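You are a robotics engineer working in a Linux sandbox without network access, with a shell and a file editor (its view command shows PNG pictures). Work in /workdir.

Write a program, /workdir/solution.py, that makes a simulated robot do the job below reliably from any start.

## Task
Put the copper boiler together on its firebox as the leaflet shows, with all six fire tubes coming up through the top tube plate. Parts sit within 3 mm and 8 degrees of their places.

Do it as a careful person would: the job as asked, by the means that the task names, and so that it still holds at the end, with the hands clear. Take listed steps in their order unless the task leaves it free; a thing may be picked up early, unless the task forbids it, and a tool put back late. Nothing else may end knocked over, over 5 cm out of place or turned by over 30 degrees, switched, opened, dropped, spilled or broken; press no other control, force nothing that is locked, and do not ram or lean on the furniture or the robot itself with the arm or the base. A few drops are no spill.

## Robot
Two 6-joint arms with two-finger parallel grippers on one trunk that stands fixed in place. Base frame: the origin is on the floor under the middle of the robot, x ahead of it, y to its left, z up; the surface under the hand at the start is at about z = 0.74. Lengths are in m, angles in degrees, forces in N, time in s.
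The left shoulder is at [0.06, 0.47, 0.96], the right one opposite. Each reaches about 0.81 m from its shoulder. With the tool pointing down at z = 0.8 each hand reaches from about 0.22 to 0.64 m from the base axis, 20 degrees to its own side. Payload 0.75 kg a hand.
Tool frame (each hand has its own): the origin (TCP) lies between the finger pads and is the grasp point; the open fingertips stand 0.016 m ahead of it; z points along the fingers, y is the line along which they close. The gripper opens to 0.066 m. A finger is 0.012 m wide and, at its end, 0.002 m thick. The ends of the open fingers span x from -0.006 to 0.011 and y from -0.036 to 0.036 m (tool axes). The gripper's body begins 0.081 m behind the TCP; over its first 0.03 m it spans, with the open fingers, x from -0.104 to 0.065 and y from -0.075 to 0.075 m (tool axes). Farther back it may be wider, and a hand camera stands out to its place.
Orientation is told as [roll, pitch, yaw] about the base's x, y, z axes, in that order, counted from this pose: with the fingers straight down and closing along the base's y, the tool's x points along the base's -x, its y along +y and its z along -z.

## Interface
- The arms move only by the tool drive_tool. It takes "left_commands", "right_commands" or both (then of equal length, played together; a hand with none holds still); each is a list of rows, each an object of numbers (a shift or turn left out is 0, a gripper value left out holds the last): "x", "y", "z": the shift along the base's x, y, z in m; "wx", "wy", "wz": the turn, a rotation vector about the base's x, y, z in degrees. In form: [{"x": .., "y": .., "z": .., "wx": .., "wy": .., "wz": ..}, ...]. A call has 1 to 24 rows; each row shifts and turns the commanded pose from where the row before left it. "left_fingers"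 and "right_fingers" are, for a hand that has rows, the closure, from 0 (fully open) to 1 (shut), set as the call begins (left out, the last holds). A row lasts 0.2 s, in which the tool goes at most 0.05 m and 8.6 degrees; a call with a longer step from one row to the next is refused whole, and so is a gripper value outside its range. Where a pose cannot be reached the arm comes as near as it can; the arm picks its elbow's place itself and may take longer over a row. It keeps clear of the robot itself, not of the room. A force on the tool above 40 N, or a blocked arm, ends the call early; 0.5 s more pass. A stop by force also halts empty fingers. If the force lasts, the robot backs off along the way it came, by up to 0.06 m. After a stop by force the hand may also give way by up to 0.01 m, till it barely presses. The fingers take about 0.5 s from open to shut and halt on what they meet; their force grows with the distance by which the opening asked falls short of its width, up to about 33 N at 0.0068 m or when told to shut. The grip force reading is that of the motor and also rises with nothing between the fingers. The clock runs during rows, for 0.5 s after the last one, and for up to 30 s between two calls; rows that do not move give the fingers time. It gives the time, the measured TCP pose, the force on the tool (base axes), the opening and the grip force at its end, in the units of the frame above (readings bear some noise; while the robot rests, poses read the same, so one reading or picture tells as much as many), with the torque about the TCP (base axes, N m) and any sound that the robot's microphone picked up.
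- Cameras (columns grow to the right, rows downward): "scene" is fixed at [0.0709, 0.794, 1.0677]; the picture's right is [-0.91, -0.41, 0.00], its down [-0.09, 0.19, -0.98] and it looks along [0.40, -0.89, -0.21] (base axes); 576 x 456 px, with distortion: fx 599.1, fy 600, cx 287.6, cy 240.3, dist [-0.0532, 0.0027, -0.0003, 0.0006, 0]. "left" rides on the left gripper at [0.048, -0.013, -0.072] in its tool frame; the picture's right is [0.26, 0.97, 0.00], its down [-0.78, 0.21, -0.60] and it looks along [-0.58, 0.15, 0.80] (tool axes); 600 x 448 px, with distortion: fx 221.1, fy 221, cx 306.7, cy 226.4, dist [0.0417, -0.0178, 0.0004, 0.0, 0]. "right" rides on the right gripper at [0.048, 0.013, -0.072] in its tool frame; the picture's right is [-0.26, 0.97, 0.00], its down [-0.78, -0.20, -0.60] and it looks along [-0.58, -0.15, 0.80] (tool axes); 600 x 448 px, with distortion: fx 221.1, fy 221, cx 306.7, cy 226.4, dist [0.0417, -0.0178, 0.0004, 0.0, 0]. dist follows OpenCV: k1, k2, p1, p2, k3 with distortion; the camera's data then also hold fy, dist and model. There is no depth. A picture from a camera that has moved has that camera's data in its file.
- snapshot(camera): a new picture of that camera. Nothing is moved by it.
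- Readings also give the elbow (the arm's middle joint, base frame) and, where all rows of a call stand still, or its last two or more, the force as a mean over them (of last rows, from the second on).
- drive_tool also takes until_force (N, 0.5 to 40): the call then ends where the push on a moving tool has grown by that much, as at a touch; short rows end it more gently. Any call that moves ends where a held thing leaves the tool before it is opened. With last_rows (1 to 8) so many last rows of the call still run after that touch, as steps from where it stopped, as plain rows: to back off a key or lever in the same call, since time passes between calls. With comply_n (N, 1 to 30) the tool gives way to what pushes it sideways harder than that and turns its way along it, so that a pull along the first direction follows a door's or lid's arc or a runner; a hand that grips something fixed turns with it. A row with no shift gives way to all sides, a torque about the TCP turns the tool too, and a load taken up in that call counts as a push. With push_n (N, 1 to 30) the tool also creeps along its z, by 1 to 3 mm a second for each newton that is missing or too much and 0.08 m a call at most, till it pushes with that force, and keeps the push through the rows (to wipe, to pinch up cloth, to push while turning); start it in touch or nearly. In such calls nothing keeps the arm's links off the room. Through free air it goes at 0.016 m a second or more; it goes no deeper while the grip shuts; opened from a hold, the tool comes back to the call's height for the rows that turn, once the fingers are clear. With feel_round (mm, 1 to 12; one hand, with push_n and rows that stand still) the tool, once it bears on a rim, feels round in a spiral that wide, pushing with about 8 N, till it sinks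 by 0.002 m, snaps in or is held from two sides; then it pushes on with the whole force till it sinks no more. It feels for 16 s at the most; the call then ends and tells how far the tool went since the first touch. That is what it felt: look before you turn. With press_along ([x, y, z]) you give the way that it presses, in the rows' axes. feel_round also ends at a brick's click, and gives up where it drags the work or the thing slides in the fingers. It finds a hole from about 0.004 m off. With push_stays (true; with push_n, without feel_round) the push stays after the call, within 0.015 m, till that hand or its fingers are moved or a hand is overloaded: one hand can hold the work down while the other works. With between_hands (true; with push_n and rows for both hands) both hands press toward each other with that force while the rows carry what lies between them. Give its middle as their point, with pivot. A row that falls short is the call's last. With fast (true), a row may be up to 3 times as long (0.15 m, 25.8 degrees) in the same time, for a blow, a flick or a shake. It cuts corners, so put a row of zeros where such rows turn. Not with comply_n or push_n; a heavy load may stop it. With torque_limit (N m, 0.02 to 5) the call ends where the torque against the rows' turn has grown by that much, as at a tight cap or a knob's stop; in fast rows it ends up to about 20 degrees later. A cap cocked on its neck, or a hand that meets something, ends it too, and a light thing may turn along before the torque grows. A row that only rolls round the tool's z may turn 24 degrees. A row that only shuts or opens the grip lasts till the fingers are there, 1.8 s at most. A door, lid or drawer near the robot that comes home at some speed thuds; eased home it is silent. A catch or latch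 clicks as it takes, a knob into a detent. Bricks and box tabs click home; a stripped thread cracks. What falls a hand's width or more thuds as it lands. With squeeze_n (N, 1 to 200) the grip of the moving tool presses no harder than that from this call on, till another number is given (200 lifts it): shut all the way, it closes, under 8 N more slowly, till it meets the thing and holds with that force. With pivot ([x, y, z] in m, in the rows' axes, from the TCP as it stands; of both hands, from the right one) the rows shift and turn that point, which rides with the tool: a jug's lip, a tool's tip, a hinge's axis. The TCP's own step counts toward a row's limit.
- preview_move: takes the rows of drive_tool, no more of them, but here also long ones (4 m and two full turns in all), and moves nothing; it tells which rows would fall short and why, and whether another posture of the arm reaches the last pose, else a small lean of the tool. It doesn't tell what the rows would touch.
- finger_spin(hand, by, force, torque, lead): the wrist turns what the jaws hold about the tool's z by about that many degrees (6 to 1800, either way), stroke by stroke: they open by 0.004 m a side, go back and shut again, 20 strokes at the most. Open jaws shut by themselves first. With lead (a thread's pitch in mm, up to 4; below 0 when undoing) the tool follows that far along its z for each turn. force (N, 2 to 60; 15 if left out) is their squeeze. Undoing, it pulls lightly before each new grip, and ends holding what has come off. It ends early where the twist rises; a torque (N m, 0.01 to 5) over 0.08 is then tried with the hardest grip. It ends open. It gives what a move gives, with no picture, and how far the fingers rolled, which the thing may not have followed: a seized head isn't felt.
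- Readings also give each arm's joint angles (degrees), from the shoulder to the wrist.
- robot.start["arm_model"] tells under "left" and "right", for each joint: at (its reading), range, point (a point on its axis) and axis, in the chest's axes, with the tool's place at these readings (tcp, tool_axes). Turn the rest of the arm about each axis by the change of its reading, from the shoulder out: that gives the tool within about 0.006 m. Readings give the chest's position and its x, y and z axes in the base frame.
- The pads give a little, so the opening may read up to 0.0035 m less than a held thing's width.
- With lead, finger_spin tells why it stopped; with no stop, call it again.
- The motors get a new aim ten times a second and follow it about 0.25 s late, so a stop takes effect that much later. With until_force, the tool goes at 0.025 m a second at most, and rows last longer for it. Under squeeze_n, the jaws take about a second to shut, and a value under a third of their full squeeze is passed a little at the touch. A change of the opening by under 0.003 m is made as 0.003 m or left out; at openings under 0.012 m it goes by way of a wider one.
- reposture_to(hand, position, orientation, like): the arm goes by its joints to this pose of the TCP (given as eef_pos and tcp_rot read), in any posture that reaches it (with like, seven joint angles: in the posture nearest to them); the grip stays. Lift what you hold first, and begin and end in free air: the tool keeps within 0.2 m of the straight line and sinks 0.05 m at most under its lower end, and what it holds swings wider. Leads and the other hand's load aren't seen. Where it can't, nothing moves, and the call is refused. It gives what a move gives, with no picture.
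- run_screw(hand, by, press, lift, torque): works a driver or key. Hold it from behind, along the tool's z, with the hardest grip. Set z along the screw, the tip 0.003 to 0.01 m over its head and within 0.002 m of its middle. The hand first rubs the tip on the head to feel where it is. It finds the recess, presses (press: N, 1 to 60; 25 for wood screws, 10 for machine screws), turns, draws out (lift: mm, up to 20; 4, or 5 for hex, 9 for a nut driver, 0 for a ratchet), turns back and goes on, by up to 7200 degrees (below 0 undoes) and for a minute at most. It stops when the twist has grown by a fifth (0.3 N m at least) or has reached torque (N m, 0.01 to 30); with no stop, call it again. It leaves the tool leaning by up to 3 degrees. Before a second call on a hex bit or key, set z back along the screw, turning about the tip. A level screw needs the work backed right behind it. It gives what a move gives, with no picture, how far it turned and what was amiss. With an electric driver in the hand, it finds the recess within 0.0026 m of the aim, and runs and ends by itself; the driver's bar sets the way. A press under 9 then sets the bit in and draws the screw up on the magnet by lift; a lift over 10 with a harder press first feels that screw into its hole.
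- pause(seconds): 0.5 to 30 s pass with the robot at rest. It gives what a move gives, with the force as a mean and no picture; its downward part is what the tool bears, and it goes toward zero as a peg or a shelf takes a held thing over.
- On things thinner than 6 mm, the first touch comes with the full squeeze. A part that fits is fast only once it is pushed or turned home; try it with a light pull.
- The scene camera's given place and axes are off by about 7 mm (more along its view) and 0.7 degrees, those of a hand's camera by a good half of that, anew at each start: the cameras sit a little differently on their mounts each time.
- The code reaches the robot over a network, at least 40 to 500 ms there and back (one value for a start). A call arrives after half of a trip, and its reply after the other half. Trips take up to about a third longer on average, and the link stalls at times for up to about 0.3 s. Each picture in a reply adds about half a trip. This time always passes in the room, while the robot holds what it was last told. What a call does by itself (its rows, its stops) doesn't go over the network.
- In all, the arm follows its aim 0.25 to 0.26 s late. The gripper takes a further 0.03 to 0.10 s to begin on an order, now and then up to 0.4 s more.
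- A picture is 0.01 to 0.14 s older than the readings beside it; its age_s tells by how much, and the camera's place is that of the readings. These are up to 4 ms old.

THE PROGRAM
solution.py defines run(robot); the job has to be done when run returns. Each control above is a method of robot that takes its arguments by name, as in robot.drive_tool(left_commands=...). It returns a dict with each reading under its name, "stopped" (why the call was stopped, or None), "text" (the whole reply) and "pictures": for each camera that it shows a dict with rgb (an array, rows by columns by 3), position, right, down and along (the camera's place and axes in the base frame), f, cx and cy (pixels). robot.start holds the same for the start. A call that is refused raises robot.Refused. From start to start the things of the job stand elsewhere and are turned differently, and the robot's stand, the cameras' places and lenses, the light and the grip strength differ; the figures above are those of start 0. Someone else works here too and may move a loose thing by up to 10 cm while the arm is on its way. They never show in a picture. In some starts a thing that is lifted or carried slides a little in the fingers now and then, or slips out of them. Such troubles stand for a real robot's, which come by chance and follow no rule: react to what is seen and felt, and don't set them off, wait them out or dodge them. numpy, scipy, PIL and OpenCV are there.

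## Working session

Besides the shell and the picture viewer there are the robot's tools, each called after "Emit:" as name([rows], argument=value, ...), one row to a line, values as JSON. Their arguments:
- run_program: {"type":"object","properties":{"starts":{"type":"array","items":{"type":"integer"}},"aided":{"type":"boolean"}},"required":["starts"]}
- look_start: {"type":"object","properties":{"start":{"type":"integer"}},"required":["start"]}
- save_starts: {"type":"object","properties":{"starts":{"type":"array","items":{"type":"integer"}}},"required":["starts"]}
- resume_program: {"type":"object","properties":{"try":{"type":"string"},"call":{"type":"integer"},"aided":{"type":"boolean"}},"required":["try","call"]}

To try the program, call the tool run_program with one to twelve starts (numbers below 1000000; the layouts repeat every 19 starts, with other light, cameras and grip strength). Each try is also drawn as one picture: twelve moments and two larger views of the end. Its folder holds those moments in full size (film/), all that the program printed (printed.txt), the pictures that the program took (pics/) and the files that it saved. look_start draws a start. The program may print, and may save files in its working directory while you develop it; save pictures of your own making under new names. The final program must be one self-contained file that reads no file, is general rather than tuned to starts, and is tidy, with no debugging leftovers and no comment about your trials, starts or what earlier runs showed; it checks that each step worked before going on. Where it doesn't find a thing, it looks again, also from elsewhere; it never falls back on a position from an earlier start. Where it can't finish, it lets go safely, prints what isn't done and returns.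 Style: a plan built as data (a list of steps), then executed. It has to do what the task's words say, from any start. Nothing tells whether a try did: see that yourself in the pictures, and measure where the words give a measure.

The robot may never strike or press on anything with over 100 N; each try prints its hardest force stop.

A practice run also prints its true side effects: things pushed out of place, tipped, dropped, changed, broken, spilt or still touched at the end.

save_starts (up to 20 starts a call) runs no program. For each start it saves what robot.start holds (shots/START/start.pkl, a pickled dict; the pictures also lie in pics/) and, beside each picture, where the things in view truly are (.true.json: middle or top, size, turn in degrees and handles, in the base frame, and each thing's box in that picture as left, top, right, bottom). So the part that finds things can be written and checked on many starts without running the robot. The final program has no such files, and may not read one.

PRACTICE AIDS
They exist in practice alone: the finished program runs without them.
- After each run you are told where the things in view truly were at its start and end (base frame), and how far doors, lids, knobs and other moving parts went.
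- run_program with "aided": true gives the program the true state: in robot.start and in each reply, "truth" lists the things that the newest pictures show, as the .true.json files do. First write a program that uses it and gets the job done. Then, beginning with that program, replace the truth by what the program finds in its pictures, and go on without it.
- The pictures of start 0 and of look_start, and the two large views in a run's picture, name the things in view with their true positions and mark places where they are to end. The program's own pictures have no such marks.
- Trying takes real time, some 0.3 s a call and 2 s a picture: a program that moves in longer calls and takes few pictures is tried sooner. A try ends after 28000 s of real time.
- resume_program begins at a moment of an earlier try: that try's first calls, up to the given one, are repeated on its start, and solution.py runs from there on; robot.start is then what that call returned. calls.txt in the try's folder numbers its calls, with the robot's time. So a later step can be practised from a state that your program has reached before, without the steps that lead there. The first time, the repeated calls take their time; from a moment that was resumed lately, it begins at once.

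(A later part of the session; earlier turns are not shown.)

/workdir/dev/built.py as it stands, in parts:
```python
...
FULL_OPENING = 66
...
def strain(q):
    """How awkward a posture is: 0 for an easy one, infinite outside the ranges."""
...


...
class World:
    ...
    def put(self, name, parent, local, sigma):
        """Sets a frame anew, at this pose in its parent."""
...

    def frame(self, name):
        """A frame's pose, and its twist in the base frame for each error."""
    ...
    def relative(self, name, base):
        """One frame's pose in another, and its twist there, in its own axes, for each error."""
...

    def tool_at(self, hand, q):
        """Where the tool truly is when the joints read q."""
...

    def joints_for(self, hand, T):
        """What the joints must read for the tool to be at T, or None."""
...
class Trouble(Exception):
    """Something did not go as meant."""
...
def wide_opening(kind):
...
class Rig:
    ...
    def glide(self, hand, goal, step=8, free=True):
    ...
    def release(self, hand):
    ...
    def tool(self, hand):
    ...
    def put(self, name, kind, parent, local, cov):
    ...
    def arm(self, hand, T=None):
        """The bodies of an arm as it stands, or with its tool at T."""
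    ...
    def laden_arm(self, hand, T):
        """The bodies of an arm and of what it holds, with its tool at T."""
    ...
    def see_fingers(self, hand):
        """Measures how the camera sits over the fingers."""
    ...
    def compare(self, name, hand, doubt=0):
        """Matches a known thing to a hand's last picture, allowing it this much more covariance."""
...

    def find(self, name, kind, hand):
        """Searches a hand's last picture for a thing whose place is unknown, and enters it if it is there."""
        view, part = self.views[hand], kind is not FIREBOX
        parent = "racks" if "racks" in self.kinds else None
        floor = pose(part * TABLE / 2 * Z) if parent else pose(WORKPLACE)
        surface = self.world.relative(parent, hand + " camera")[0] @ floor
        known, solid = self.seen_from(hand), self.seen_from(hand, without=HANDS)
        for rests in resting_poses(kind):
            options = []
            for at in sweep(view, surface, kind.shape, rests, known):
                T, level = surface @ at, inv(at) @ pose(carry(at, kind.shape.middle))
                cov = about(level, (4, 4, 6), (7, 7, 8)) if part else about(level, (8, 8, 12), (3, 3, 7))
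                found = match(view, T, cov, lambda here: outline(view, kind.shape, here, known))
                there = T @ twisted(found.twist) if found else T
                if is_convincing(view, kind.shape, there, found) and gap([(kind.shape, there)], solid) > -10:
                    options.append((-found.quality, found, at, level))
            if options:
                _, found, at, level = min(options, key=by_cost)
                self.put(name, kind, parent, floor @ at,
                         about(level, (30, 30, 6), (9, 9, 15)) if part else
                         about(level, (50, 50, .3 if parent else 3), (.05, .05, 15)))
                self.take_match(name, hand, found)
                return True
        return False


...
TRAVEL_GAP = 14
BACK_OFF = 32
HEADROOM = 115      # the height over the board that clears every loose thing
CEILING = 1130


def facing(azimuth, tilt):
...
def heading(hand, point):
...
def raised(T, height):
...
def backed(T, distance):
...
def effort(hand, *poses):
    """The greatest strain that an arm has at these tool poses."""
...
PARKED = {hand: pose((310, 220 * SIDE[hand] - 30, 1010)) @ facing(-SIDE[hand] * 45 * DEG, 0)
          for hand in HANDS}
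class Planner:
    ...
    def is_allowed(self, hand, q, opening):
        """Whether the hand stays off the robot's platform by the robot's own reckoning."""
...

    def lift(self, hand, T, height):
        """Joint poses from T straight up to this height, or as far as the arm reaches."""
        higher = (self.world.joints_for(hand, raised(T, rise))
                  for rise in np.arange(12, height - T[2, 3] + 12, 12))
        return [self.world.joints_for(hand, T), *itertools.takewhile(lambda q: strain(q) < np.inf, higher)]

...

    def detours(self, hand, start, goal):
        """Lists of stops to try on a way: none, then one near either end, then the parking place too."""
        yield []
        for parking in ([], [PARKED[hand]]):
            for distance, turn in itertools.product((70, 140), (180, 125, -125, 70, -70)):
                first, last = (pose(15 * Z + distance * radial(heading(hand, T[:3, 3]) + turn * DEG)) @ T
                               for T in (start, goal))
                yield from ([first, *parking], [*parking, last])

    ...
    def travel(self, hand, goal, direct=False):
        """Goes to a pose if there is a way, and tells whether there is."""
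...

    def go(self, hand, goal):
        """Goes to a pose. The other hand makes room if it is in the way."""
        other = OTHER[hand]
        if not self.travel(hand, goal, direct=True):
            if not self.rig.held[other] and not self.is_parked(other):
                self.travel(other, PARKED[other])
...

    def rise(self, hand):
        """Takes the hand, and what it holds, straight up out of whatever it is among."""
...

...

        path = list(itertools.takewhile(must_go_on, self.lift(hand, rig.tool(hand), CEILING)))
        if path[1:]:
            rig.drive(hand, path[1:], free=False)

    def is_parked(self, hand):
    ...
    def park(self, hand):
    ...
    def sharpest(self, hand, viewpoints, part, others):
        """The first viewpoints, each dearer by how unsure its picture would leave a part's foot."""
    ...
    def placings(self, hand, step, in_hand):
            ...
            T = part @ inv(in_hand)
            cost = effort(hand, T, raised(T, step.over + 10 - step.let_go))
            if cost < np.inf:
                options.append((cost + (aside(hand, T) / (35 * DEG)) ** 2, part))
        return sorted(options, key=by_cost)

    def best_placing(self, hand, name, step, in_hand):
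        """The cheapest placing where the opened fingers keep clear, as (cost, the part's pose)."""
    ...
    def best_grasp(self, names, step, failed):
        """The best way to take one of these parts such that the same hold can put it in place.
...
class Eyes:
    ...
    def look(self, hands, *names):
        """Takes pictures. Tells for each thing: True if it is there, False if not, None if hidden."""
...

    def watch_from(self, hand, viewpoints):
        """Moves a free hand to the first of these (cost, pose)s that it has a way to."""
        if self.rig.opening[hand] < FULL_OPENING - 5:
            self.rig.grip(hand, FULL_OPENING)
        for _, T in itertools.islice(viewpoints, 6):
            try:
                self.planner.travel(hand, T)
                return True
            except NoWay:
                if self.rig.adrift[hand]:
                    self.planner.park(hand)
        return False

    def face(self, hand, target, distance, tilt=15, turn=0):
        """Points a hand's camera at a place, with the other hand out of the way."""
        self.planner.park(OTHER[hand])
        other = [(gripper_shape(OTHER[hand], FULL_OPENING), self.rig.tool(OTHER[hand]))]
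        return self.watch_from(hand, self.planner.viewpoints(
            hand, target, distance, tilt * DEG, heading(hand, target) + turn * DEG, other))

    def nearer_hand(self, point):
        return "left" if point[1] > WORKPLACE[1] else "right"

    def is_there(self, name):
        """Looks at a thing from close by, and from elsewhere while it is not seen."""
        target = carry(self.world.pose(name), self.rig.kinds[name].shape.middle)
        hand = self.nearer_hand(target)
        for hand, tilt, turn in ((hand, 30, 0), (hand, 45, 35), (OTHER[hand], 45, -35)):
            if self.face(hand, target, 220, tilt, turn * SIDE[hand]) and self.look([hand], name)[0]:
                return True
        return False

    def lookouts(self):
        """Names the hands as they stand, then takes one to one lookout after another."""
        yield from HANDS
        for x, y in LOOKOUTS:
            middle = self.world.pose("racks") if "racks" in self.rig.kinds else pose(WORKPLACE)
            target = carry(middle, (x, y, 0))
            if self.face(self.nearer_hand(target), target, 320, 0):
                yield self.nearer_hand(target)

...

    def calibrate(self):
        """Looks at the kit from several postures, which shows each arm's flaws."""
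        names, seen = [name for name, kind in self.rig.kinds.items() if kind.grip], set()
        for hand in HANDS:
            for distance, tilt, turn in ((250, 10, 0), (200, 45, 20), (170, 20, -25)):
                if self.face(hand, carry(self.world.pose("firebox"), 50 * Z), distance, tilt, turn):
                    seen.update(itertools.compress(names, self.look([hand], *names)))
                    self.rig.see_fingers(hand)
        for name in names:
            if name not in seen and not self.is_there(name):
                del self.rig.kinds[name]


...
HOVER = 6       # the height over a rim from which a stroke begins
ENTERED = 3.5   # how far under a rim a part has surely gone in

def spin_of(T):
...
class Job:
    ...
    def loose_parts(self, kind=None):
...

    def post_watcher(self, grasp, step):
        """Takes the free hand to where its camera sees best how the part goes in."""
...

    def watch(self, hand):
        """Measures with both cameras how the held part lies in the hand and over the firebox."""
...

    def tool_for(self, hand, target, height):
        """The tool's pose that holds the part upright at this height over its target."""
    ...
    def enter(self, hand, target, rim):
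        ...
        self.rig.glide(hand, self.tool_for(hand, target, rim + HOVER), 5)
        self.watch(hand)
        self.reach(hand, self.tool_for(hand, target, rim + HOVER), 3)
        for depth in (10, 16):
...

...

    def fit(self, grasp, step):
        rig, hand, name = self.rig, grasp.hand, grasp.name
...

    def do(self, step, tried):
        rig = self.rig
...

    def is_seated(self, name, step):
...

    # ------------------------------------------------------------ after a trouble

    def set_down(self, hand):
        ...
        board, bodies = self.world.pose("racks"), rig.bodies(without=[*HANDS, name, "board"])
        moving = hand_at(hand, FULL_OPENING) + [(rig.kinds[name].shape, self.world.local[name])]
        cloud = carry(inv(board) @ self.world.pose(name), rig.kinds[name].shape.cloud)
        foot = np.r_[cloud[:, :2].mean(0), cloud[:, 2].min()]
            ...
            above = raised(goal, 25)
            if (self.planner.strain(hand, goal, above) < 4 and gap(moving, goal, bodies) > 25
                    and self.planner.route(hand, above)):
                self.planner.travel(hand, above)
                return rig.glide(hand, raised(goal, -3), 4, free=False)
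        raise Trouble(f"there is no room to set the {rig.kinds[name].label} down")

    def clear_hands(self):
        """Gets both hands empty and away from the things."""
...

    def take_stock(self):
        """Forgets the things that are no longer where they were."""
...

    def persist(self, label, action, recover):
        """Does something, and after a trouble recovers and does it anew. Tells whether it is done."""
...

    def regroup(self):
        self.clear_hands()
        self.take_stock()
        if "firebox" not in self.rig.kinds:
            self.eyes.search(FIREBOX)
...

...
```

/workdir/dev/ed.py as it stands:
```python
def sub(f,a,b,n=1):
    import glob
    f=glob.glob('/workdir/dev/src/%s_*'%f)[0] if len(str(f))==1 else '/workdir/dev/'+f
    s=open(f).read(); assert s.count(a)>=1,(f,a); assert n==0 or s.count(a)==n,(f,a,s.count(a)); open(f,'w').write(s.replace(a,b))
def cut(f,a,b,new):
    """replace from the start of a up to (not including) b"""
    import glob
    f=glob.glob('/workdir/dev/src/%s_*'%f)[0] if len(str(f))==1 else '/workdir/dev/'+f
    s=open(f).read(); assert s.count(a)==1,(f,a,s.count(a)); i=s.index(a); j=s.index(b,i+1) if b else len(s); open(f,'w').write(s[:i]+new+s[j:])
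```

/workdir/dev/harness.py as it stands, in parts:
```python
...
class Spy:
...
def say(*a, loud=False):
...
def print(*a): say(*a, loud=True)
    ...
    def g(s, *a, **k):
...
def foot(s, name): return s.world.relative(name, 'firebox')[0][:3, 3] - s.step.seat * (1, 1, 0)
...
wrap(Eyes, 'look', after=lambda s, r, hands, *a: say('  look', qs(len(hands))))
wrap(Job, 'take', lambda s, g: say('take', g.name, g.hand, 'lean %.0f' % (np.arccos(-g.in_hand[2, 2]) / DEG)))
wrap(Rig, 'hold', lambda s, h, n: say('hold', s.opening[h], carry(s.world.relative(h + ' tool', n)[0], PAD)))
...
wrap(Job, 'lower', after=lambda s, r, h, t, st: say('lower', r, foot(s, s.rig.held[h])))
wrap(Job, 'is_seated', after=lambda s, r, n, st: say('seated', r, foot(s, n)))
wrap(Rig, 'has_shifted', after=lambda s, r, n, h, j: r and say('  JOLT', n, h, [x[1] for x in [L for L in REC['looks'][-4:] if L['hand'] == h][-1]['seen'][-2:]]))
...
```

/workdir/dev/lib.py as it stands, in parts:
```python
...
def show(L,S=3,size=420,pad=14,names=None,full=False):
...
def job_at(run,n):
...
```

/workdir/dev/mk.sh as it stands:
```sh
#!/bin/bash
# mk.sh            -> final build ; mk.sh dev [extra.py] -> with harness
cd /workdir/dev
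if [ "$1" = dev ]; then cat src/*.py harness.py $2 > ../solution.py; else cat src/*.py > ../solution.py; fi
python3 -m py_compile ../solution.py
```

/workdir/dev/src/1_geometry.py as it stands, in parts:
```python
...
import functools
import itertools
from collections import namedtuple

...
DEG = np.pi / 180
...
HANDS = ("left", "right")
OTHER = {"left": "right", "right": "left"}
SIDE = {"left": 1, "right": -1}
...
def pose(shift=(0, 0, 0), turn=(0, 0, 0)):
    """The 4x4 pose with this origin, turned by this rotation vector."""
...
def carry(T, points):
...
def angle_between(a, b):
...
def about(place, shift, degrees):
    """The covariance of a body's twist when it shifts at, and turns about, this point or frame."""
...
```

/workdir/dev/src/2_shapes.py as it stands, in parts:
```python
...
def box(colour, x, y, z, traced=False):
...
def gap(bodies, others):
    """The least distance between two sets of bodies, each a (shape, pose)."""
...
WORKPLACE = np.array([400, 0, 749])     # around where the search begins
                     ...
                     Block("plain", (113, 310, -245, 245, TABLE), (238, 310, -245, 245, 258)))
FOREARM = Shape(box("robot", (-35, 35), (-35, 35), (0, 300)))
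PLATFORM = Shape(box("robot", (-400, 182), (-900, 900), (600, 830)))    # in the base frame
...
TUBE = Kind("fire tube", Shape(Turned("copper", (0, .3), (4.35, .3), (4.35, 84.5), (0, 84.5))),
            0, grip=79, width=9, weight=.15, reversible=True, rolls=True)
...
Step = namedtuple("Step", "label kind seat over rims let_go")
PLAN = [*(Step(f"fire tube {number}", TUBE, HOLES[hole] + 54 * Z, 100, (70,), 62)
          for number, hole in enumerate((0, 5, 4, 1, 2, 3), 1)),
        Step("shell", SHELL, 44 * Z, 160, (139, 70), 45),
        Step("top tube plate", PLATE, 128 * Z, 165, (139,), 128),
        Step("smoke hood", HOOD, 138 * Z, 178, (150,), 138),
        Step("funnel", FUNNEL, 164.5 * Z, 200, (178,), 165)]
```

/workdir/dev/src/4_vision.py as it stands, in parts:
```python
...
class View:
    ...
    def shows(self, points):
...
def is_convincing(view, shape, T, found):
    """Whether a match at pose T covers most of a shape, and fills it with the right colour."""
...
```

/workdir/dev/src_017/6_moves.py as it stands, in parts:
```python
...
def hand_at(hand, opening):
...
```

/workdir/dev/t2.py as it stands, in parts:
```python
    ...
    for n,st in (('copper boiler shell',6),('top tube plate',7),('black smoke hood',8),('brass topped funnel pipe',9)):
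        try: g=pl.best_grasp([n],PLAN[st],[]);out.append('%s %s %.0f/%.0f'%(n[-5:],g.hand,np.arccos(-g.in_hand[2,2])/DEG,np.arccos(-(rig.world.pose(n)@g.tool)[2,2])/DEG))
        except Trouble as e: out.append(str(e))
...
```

```bash
cd /workdir/dev; export OMP_NUM_THREADS=1; python3 - <<'E'
from ed import *
sub(2,'box("robot", (-35, 35), (-35, 35), (0, 300))','box("robot", (-42, 42), (-42, 42), (0, 300))')
cut(6,'    def lift(self, hand, T, height):','    def detours(','''    def lift(self, hand, T):
        """Joint poses one over the other above a tool pose, as far as the arm reaches."""
        higher = (self.world.joints_for(hand, raised(T, rise))
                  for rise in np.arange(LIFT_STEP, CEILING - T[2, 3], LIFT_STEP))
        return itertools.takewhile(lambda q: strain(q) < np.inf, higher)

    def way(self, hand, start, goal):
        """Joint paths up, over and down between two tool poses, as low as the things allow, or None."""
        rig = self.rig
        bodies = rig.bodies(without=[hand, rig.held[hand]])
        ends = [(T[:3, 3], gap(rig.laden_arm(hand, T), bodies) - 1.5) for T in (start, goal)]

        def free(q):
            T = self.world.tool_at(hand, q)
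            needed = min(TRAVEL_GAP, *(room + .3 * norm((T[:3, 3] - end)[:2]) for end, room in ends))
            return gap(rig.laden_arm(hand, T), bodies) > needed and self.is_allowed(hand, q, rig.opening[hand])

        up, down = ([self.world.joints_for(hand, T)] for T in (start, goal))
        if up[0] is None or down[0] is None or ends[1][1] < -6:
            return None
        rungs = sorted(((T[2, 3] + LIFT_STEP * i, q, column) for T, column in ((start, up), (goal, down))
                        for i, q in enumerate(self.lift(hand, T))), key=by_cost)
        blocked = []
        for _, q, column in [(0, None, None)] + rungs:
            if column:
                if id(column) in blocked or not free(q):
                    blocked.append(id(column))
                    continue
                column.append(q)
            a, b = up[-1], down[-1]
            count = 2 + int(norm((b - a) * (500, 500, 400, 150, 200, 100)) / 22)
            over = list(a + (b - a) * (.5 - .5 * np.cos(np.linspace(0, np.pi, count + 1)[1:, None])))
            if all(map(free, over[2::4] + over)):
                return [path for path in (up[1:], over, down[-2::-1]) if path]
        return None

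''')
cut(6,'        up, down = ([self.world','    def detours(','''        def columns(up, down):
            """Lengthens the lower of the two upright legs, or the one that still can be."""
            yield up, down
            rungs = heapq.merge(*(zip(itertools.count(T[2, 3], LIFT_STEP), itertools.repeat(column),
                                      itertools.takewhile(free, self.lift(hand, T)))
                                  for T, column in ((start, up), (goal, down))), key=by_cost)
            for _, column, q in rungs:
                column.append(q)
                yield up, down

        first, last = (self.world.joints_for(hand, T) for T in (start, goal))
        if first is None or last is None or ends[1][1] < -6:
            return None
        for up, down in columns([first], [last]):
            a, b = up[-1], down[-1]
            count = 2 + int(norm((b - a) * (500, 500, 400, 150, 200, 100)) / 22)
            over = list(a + (b - a) * (.5 - .5 * np.cos(np.linspace(0, np.pi, count + 1)[1:, None])))
            if all(map(free, over[2::4] + over)):
                return [path for path in (up[1:], over, down[-2::-1]) if path]
        return None

''')
sub(1,'import itertools\n','import heapq\nimport itertools\n')
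sub(6,'CEILING = 1130\n','CEILING = 1130\nLIFT_STEP = 12\n')
sub(6,'''self.lift(hand, rig.tool(hand), CEILING)))
        if path[1:]:
            rig.drive(hand, path[1:], free=False)''','''self.lift(hand, rig.tool(hand))))
        if path:
            rig.drive(hand, path, free=False)''')
cut(6,'    def go(self, hand, goal):','    def rise(','''    def go(self, hand, goal, *later):
        """Goes to a pose. The other hand makes room if it is in the way, or in that of later poses."""
        rig, other = self.rig, OTHER[hand]
        room = min(gap(rig.laden_arm(hand, T), rig.arm(other)) for T in (goal, *later))
        if room < 20 or not self.travel(hand, goal, direct=True):
            if not rig.held[other] and not self.is_parked(other):
                self.travel(other, PARKED[other])
            if not self.travel(hand, goal):
                raise Trouble(f"the {hand} hand has no free way")

''')
sub(5,'''    def find(self, name, kind, hand):''','''    def shows(self, name, hand):
        """Whether a hand's last picture leaves no doubt that a thing is there."""
        T = self.world.relative(name, hand + " camera")[0]
        return is_convincing(self.views[hand], self.kinds[name].shape, T, self.compare(name, hand))

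    def find(self, name, kind, hand):''')

cut(7,'    def watch_from(','    def lookouts(','''    def watch_from(self, hand, viewpoints):
        """Moves a free hand to the first of these (cost, pose)s that it has a way to."""
        if self.rig.opening[hand] < FULL_OPENING - 5:
            self.rig.grip(hand, FULL_OPENING)
        poses = [T for _, T in itertools.islice(viewpoints, 5)]
        for T, direct in [(T, True) for T in poses] + [(T, False) for T in poses[:2]]:
            try:
                if self.planner.travel(hand, T, direct):
                    return True
            except NoWay:
                self.planner.park(hand)
        return False

    def face(self, hand, target, distance, tilt, turn=0, name=None):
        """Points a hand's camera at a place, or at a thing there, with the other hand out of the way."""
        rig, planner = self.rig, self.planner
        planner.park(OTHER[hand])
        viewpoints = planner.viewpoints(hand, target, distance, tilt * DEG, heading(hand, target) + turn * DEG)
        if name:
            viewpoints = planner.sharpest(hand, viewpoints, (rig.kinds[name].shape, self.world.pose(name)),
                                          rig.bodies(without=[hand, name]))
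        return self.watch_from(hand, viewpoints)

    def nearer_hand(self, point):
        return "left" if point[1] > WORKPLACE[1] else "right"

    def closeups(self, name):
        """Takes the cameras to one good view of a thing after another, and names the hand each time."""
        target = carry(self.world.pose(name), self.rig.kinds[name].shape.middle)
        near = self.nearer_hand(target)
        for hand, tilt, turn in ((near, 25, 0), (near, 45, 40), (OTHER[near], 45, -35)):
            if self.face(hand, target, 220, tilt, turn * SIDE[hand], name):
                yield hand

    def is_there(self, name):
        """Looks at a thing from close by, and from elsewhere while it is not plainly seen."""
        return any(self.look([hand], name)[0] and (name == "firebox" or self.rig.shows(name, hand))
                   for hand in self.closeups(name))

    def check_on(self, names, hands):
        """Forgets those things that neither these hands' pictures nor closer ones show."""
        self.look(hands, *names)
        for name in [name for name in names if not any(self.rig.shows(name, hand) for hand in hands)]:
            if not self.is_there(name):
                del self.rig.kinds[name]

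''')
cut(7,'    def calibrate(self):',None,'''    def calibrate(self):
        """Looks at the kit from several postures, which shows each arm's flaws."""
        rig = self.rig
        names = unsure = [name for name, kind in rig.kinds.items() if kind.grip]
        for hand in HANDS:
            for distance, tilt, turn in ((250, 10, 0), (200, 45, 20), (170, 20, -25)):
                if self.face(hand, carry(self.world.pose("firebox"), 50 * Z), distance, tilt, turn):
                    self.look([hand], *names)
                    rig.see_fingers(hand)
                    unsure = [name for name in unsure if not rig.shows(name, hand)]
        self.check_on([name for name in unsure if rig.kinds[name] is TUBE], ())
''')
cut(8,'    def post_watcher(','    def watch(','''    def post_watcher(self, hand, step, seat):
        """Takes the free hand to where its camera sees best how the other one's part goes in."""
        rig, planner, watcher = self.rig, self.planner, OTHER[hand]
        low, hover, high = (self.tool_for(hand, seat, height)
                            for height in (step.let_go, step.rims[0] + HOVER, step.let_go + RETREAT))
        avoid = rig.laden_arm(hand, low) + rig.laden_arm(hand, high)
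        target = carry(self.world.pose("firebox"), (*step.seat[:2], np.mean(step.rims) + 15))
        sideways = np.arctan2(low[1, 2], low[0, 2]) - SIDE[watcher] * np.pi / 2
        *arm, part = rig.laden_arm(hand, hover)
        viewpoints = planner.sharpest(
            watcher, planner.viewpoints(watcher, target, 180, 35 * DEG, sideways, avoid),
            part, rig.bodies(without=[*HANDS, rig.held[hand]]) + arm)
        self.eyes.watch_from(watcher, viewpoints)

''')
cut(8,'    def fit(self, grasp, step):','        self.watch(hand)\n        for aim','''    def fit(self, hand, step):
        """Brings the held part down into its place. Gives its seat in the firebox's frame."""
        rig, name = self.rig, self.rig.held[hand]
        self.eyes.look([hand], name)
        place = self.planner.best_placing(hand, name, step, self.world.local[name])[1]
        if place is None:
            raise Trouble(f"the {step.kind.label} can't be fitted as it is held")
        seat = pose((*step.seat[:2], 0), spin_of(inv(self.world.pose("firebox")) @ place) * Z)
        self.planner.go(hand, *(self.tool_for(hand, seat, height) for height in (step.over, step.let_go)))
        self.post_watcher(hand, step, seat)
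''')
cut(8,'    def do(self, step, tried):','    # ------------------------------------------------------------ after a trouble','''    def is_seated(self, name, step, seat):
        """Looks whether a freed part sits in its place, and from elsewhere while it doesn't seem to."""
        spin, verdicts = 2 * bool(step.kind.period), []
        for hands in itertools.chain([HANDS], ([hand] for hand in self.eyes.closeups(name))):
            self.rig.put(name, step.kind, "firebox", seat, about(0 * Z, (.5, .5, 3), (1, 1, spin)))
            verdicts += self.eyes.look(hands, name)
            T = self.world.local[name]
            off = T[:3, 3] - step.seat
            if verdicts[-1] and norm(off[:2]) < 3 and off[2] < 3 and angle_between(T[:3, 2], Z) < 5 * DEG:
                break
        else:
            if any(verdict is not None for verdict in verdicts):
                return False
        self.rig.put(name, step.kind, "firebox", pose(step.seat, spin_of(T) * Z),
                     about(0 * Z, .5, (.7, .7, spin)))
        return True

    def do(self, step, tried):
        rig = self.rig
        grasp = self.planner.best_grasp(self.loose_parts(step.kind), step, tried)
        hand, name, pick = grasp.hand, grasp.name, self.world.pose(grasp.name) @ grasp.tool
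        tried.append((hand, pick))
        rig.grip(hand, wide_opening(step.kind))
        self.planner.go(hand, raised(backed(pick, BACK_OFF), 40), pick)
        self.take(grasp)
        seat = self.fit(hand, step)
        rig.release(hand)
        rig.glide(hand, raised(rig.tool(hand), RETREAT), 5)
        if not self.is_seated(name, step, seat):
            raise Trouble(f"the {step.kind.label} did not stay in its place")
        self.fitted[step.label] = name

''')
sub(8,'ENTERED = 3.5 ','RETREAT = 40    # by how much the hand rises from a freed part\nENTERED = 3.5 ')
sub(8,'''        moving = hand_at(hand, FULL_OPENING) + [(rig.kinds[name].shape, self.world.local[name])]
''','')
sub(8,'''            if (self.planner.strain(hand, goal, above) < 4 and gap(moving, goal, bodies) > 25
                    and self.planner.route(hand, above)):
                self.planner.travel(hand, above)
''','''            if (effort(hand, goal, above) < 4 and gap(rig.laden_arm(hand, goal), bodies) > 30
                    and self.planner.travel(hand, above, direct=True)):
''')
cut(8,'    def take_stock(self):','    def persist(','')
sub(8,'''        self.take_stock()
''','''        self.eyes.check_on(["firebox"] * ("firebox" in self.rig.kinds) + self.loose_parts(), HANDS)
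''')
sub('harness.py',"'lean %.0f' % (np.arccos(-g.in_hand[2, 2]) / DEG)","'lean %.0f' % (np.arccos(-g.tool[2, 2]) / DEG)")
sub('harness.py',"lambda s, r, n, st: say('seated', r, foot(s, n)))","lambda s, r, n, st, se: say('seated', r, foot(s, n)))\nwrap(Planner, 'route', after=lambda s, r, h, g: say('route', h, r and len(r)))")
sub('t2.py','-g.in_hand[2,2]','-g.tool[2,2]')
E
cat > t9.py <<'E'
# dry run of the planner with a perfect robot from a mark on
from lib import *
def dry(job,verbose=True):
    rig,w,pl=job.rig,job.world,job.planner;out=[]
    def drive(hand,path,free=True): w.joints[hand]=np.array(path[-1]);cnt[0]+=1
    def grip(hand,o): rig.opening[hand]=max(o,job.step.kind.width-1) if o==0 else o
    rig.drive,rig.grip=drive,grip;cnt=[0]
    job.eyes.look=lambda hands,*n:[True]*len(n);job.enter=lambda h,t,r:True
    orig=pl.route
    def route(h,g):
        t=time.time();r=orig(h,g);out.append('[route %s %s %.1fs]'%(h[0],r and len(r),time.time()-t));return r
    pl.route=route
    wf=job.eyes.watch_from
    def watch_from(h,v):
        v=list(v);r=wf(h,v);out.append('w%.0f'%v[0][0] if r else 'NOWATCH');return r
    job.eyes.watch_from=watch_from
    tk=job.take
    def take(g): out.append('| %s%.0f'%(g.hand[0],np.arccos(-g.tool[2,2])/DEG));tk(g)
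    job.take=take;t0=time.time()
    for st in PLAN:
        if st.label in job.fitted: continue
        job.step=st
        try: job.do(st,[])
        except Trouble as e: out.append('TROUBLE %s %s'%(st.label,e));break
    else:
        try: job.clear_hands()
        except Trouble as e: out.append('TROUBLE end %s'%e)
    return ' '.join(out)+' cpu %.0f drives %d'%(time.time()-t0,cnt[0])
if __name__=='__main__':
    for run in sys.argv[1:]: print(run,dry(job_at(run,0)),flush=True)
E
(python3 t9.py 017_start7 017_start12 017_start10 017_start3 017_start1 017_start13 & python3 t9.py 017_start8 017_start14 017_start15 017_start5 017_start6; wait)
```

```text
017_start8 | r20 w11 | r20 w10 | r20 [route l 1 0.1s] [route r 1 0.1s] w11 | l50 [route r 1 0.1s] [route l 1 0.2s] w11 [route l 1 0.1s] [route r 1 0.2s] | r30 w13 [route l 1 0.1s] [route r 1 0.1s] | r30 w13 | l60 [route r 1 0.1s] [route l 2 0.7s] w6 | r30 [route l 2 0.1s] [route r 2 0.4s] w7 | r20 w9 [route l 1 0.1s] [route r 1 0.1s] | r30 w8 cpu 15 drives 111
017_start7 | r20 w11 | r20 w10 | r20 [route l 1 0.1s] [route r 1 0.1s] w11 | l40 [route r 1 0.1s] [route l 1 0.2s] w12 [route l 1 0.1s] [route r 2 0.3s] | r30 w14 [route r 1 0.1s] [route l 1 0.0s] | l40 w13 | l50 w7 | r30 [route l 2 0.1s] [route r 2 1.2s] w7 | r20 w9 | l50 [route r 1 0.1s] [route l 2 1.0s] w8 cpu 19 drives 112
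017_start14 | l30 w11 | r20 [route l 1 0.1s] [route r 1 0.1s] w10 | r20 w11 [route r 1 0.1s] [route l 1 0.1s] | l20 [route l 1 0.2s] w11 [route l 1 0.1s] [route r 1 0.1s] | r20 w13 [route r 1 0.1s] [route l 1 0.1s] | l30 [route l 2 3.0s] w13 | l30 w7 | r30 [route l 1 0.1s] [route r 2 0.6s] w7 | r30 w9 | l30 [route r 1 0.0s] [route l 2 0.5s] w8 cpu 22 drives 116
017_start12 | r20 w11 | r20 w11 | r20 w11 | l40 [route r 1 0.1s] [route l 1 0.2s] w12 [route l 1 0.1s] [route r 1 0.2s] | r20 w13 [route r 1 0.1s] [route l 1 0.1s] | l40 [route l None 14.1s] TROUBLE fire tube 6 the left hand has no free way cpu 22 drives 56
017_start15 | r20 w12 | r20 w10 | r20 w11 [route r 1 0.1s] [route l 1 0.1s] | l30 w12 | l30 w13 | l30 w13 | l40 w7 | r30 [route l 1 0.1s] [route r 2 0.6s] w7 | r30 w9 | l60 [route r 1 0.0s] [route l 2 0.6s] w7 cpu 19 drives 106
017_start10 | r20 [route r 1 0.1s] w11 | r20 w11 | r20 w12 [route r 1 0.1s] [route l 1 0.1s] | l20 w10 | l20 w13 | l20 w13 | l20 w6 | r30 [route l 1 0.1s] [route r 2 0.6s] w7 | r20 w9 | l30 [route r 1 0.1s] [route l 2 0.8s] w8 cpu 19 drives 113
017_start5 [route r 1 0.1s] [route l 1 0.0s] | l20 w11 [route l 1 0.1s] [route r 1 0.1s] | r20 w10 | r20 w10 [route r 1 0.1s] [route l 1 0.0s] | l20 w12 [route l 1 0.1s] [route r 1 0.0s] | r20 w13 [route r 1 0.1s] [route l 1 0.0s] | l20 [route l 3 0.5s] w13 | l30 w8 | r30 [route l 1 0.1s] [route r 2 0.8s] w7 | r30 w8 | l30 [route r 1 0.0s] [route l 2 0.8s] w8 cpu 21 drives 116
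017_start3 | r20 w12 | r20 w10 | r20 w12 [route r 1 0.1s] [route l 1 0.0s] | l30 w12 | l30 w13 | l30 w14 | l40 w8 | r30 [route l 2 0.1s] [route r 2 0.6s] w7 | r20 w9 | l40 [route r 1 0.1s] [route l 2 0.7s] w8 cpu 19 drives 107
017_start6 | l20 w11 [route l 1 0.1s] [route r 1 0.1s] | r20 w10 | r20 w11 [route r 1 0.1s] [route l 1 0.0s] | l20 w12 | r20 [route l 1 0.1s] [route r 3 0.5s] w13 [route r 1 0.1s] [route l 1 0.0s] | l20 w13 | l20 w7 | r30 [route l 1 0.1s] [route r 2 0.6s] w6 | r30 w8 | l30 [route r 1 0.1s] [route l 2 0.6s] w8 cpu 17 drives 109
017_start1 | r30 w12 | r20 w11 | r20 w12 [route r 1 0.1s] [route l 1 0.0s] | l30 w12 | l30 w13 | l30 w14 | l40 w8 | r30 [route l 1 0.1s] [route r 2 0.7s] w7 | r30 w9 | l40 [route r 1 0.1s] [route l 2 1.1s] w9 cpu 18 drives 106
017_start13 | r20 w11 | r20 w10 | r20 w12 [route r 1 0.1s] [route l 1 0.0s] | l20 w12 | l20 [route r 1 0.0s] [route l 3 0.4s] w13 | l30 [route r 1 0.0s] [route l 3 0.4s] w13 | l30 w7 | r30 [route l 1 0.1s] [route r 2 0.7s] w7 | r20 w9 | l30 [route r 1 0.1s] [route l 2 0.9s] w8 cpu 19 drives 108
```

```bash
cd /workdir/dev; export OMP_NUM_THREADS=1; python3 - <<'E'
from ed import *
sub(2,'54 * Z, 100, (70,), 62)','54 * Z, 150, (70,), 62)')
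sub(6,'''            cost = effort(hand, T, raised(T, step.over + 10 - step.let_go))
            if cost < np.inf:
''','''            cost = effort(hand, T, raised(T, step.rims[0] + 20 - step.let_go))
            if cost + effort(hand, raised(T, step.over + 10 - step.let_go)) < np.inf:
''')
E
(python3 t9.py 017_start7 017_start12 017_start10 & python3 t9.py 017_start8 017_start14 017_start1; wait) | sed 's/\[route . [0-9] 0\..s\] //g'; ./mk.sh dev
```

```text
017_start8 | r20 w12 | r20 w11 | r20 w11 | l50 w11 | r30 w13 | r30 w13 | l60 w6 | r30 w7 | r20 w9 | r30 w8 cpu 15 drives 110
017_start7 | r20 w12 | r20 w11 | r20 w12 | l40 w12 | r30 w14 | l40 w14 | l40 w8 | r30 [route r 2 1.2s] w7 | r20 w9 | l50 [route l 2 1.0s] w8 cpu 19 drives 106
017_start14 | l30 w11 | r20 w10 | r20 w12 | l20 w11 | r20 w13 | l30 [route l None 3.3s] TROUBLE fire tube 6 the left hand has no free way cpu 14 drives 62
017_start12 | r20 w11 | r20 w11 | r20 w12 | l40 w12 | r20 w14 | r20 w13 | l50 w7 | r30 w7 | r20 w9 | l50 w8 cpu 17 drives 110
017_start10 | r20 [route r None 4.0s] TROUBLE fire tube 1 the right hand has no free way cpu 5 drives 5
017_start1 | r30 w12 | r20 w11 | r20 w12 | l30 w12 | l30 w13 | l30 w14 | l40 w8 | r30 w7 | r20 w9 | l40 [route l 2 1.1s] w9 cpu 19 drives 106
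```

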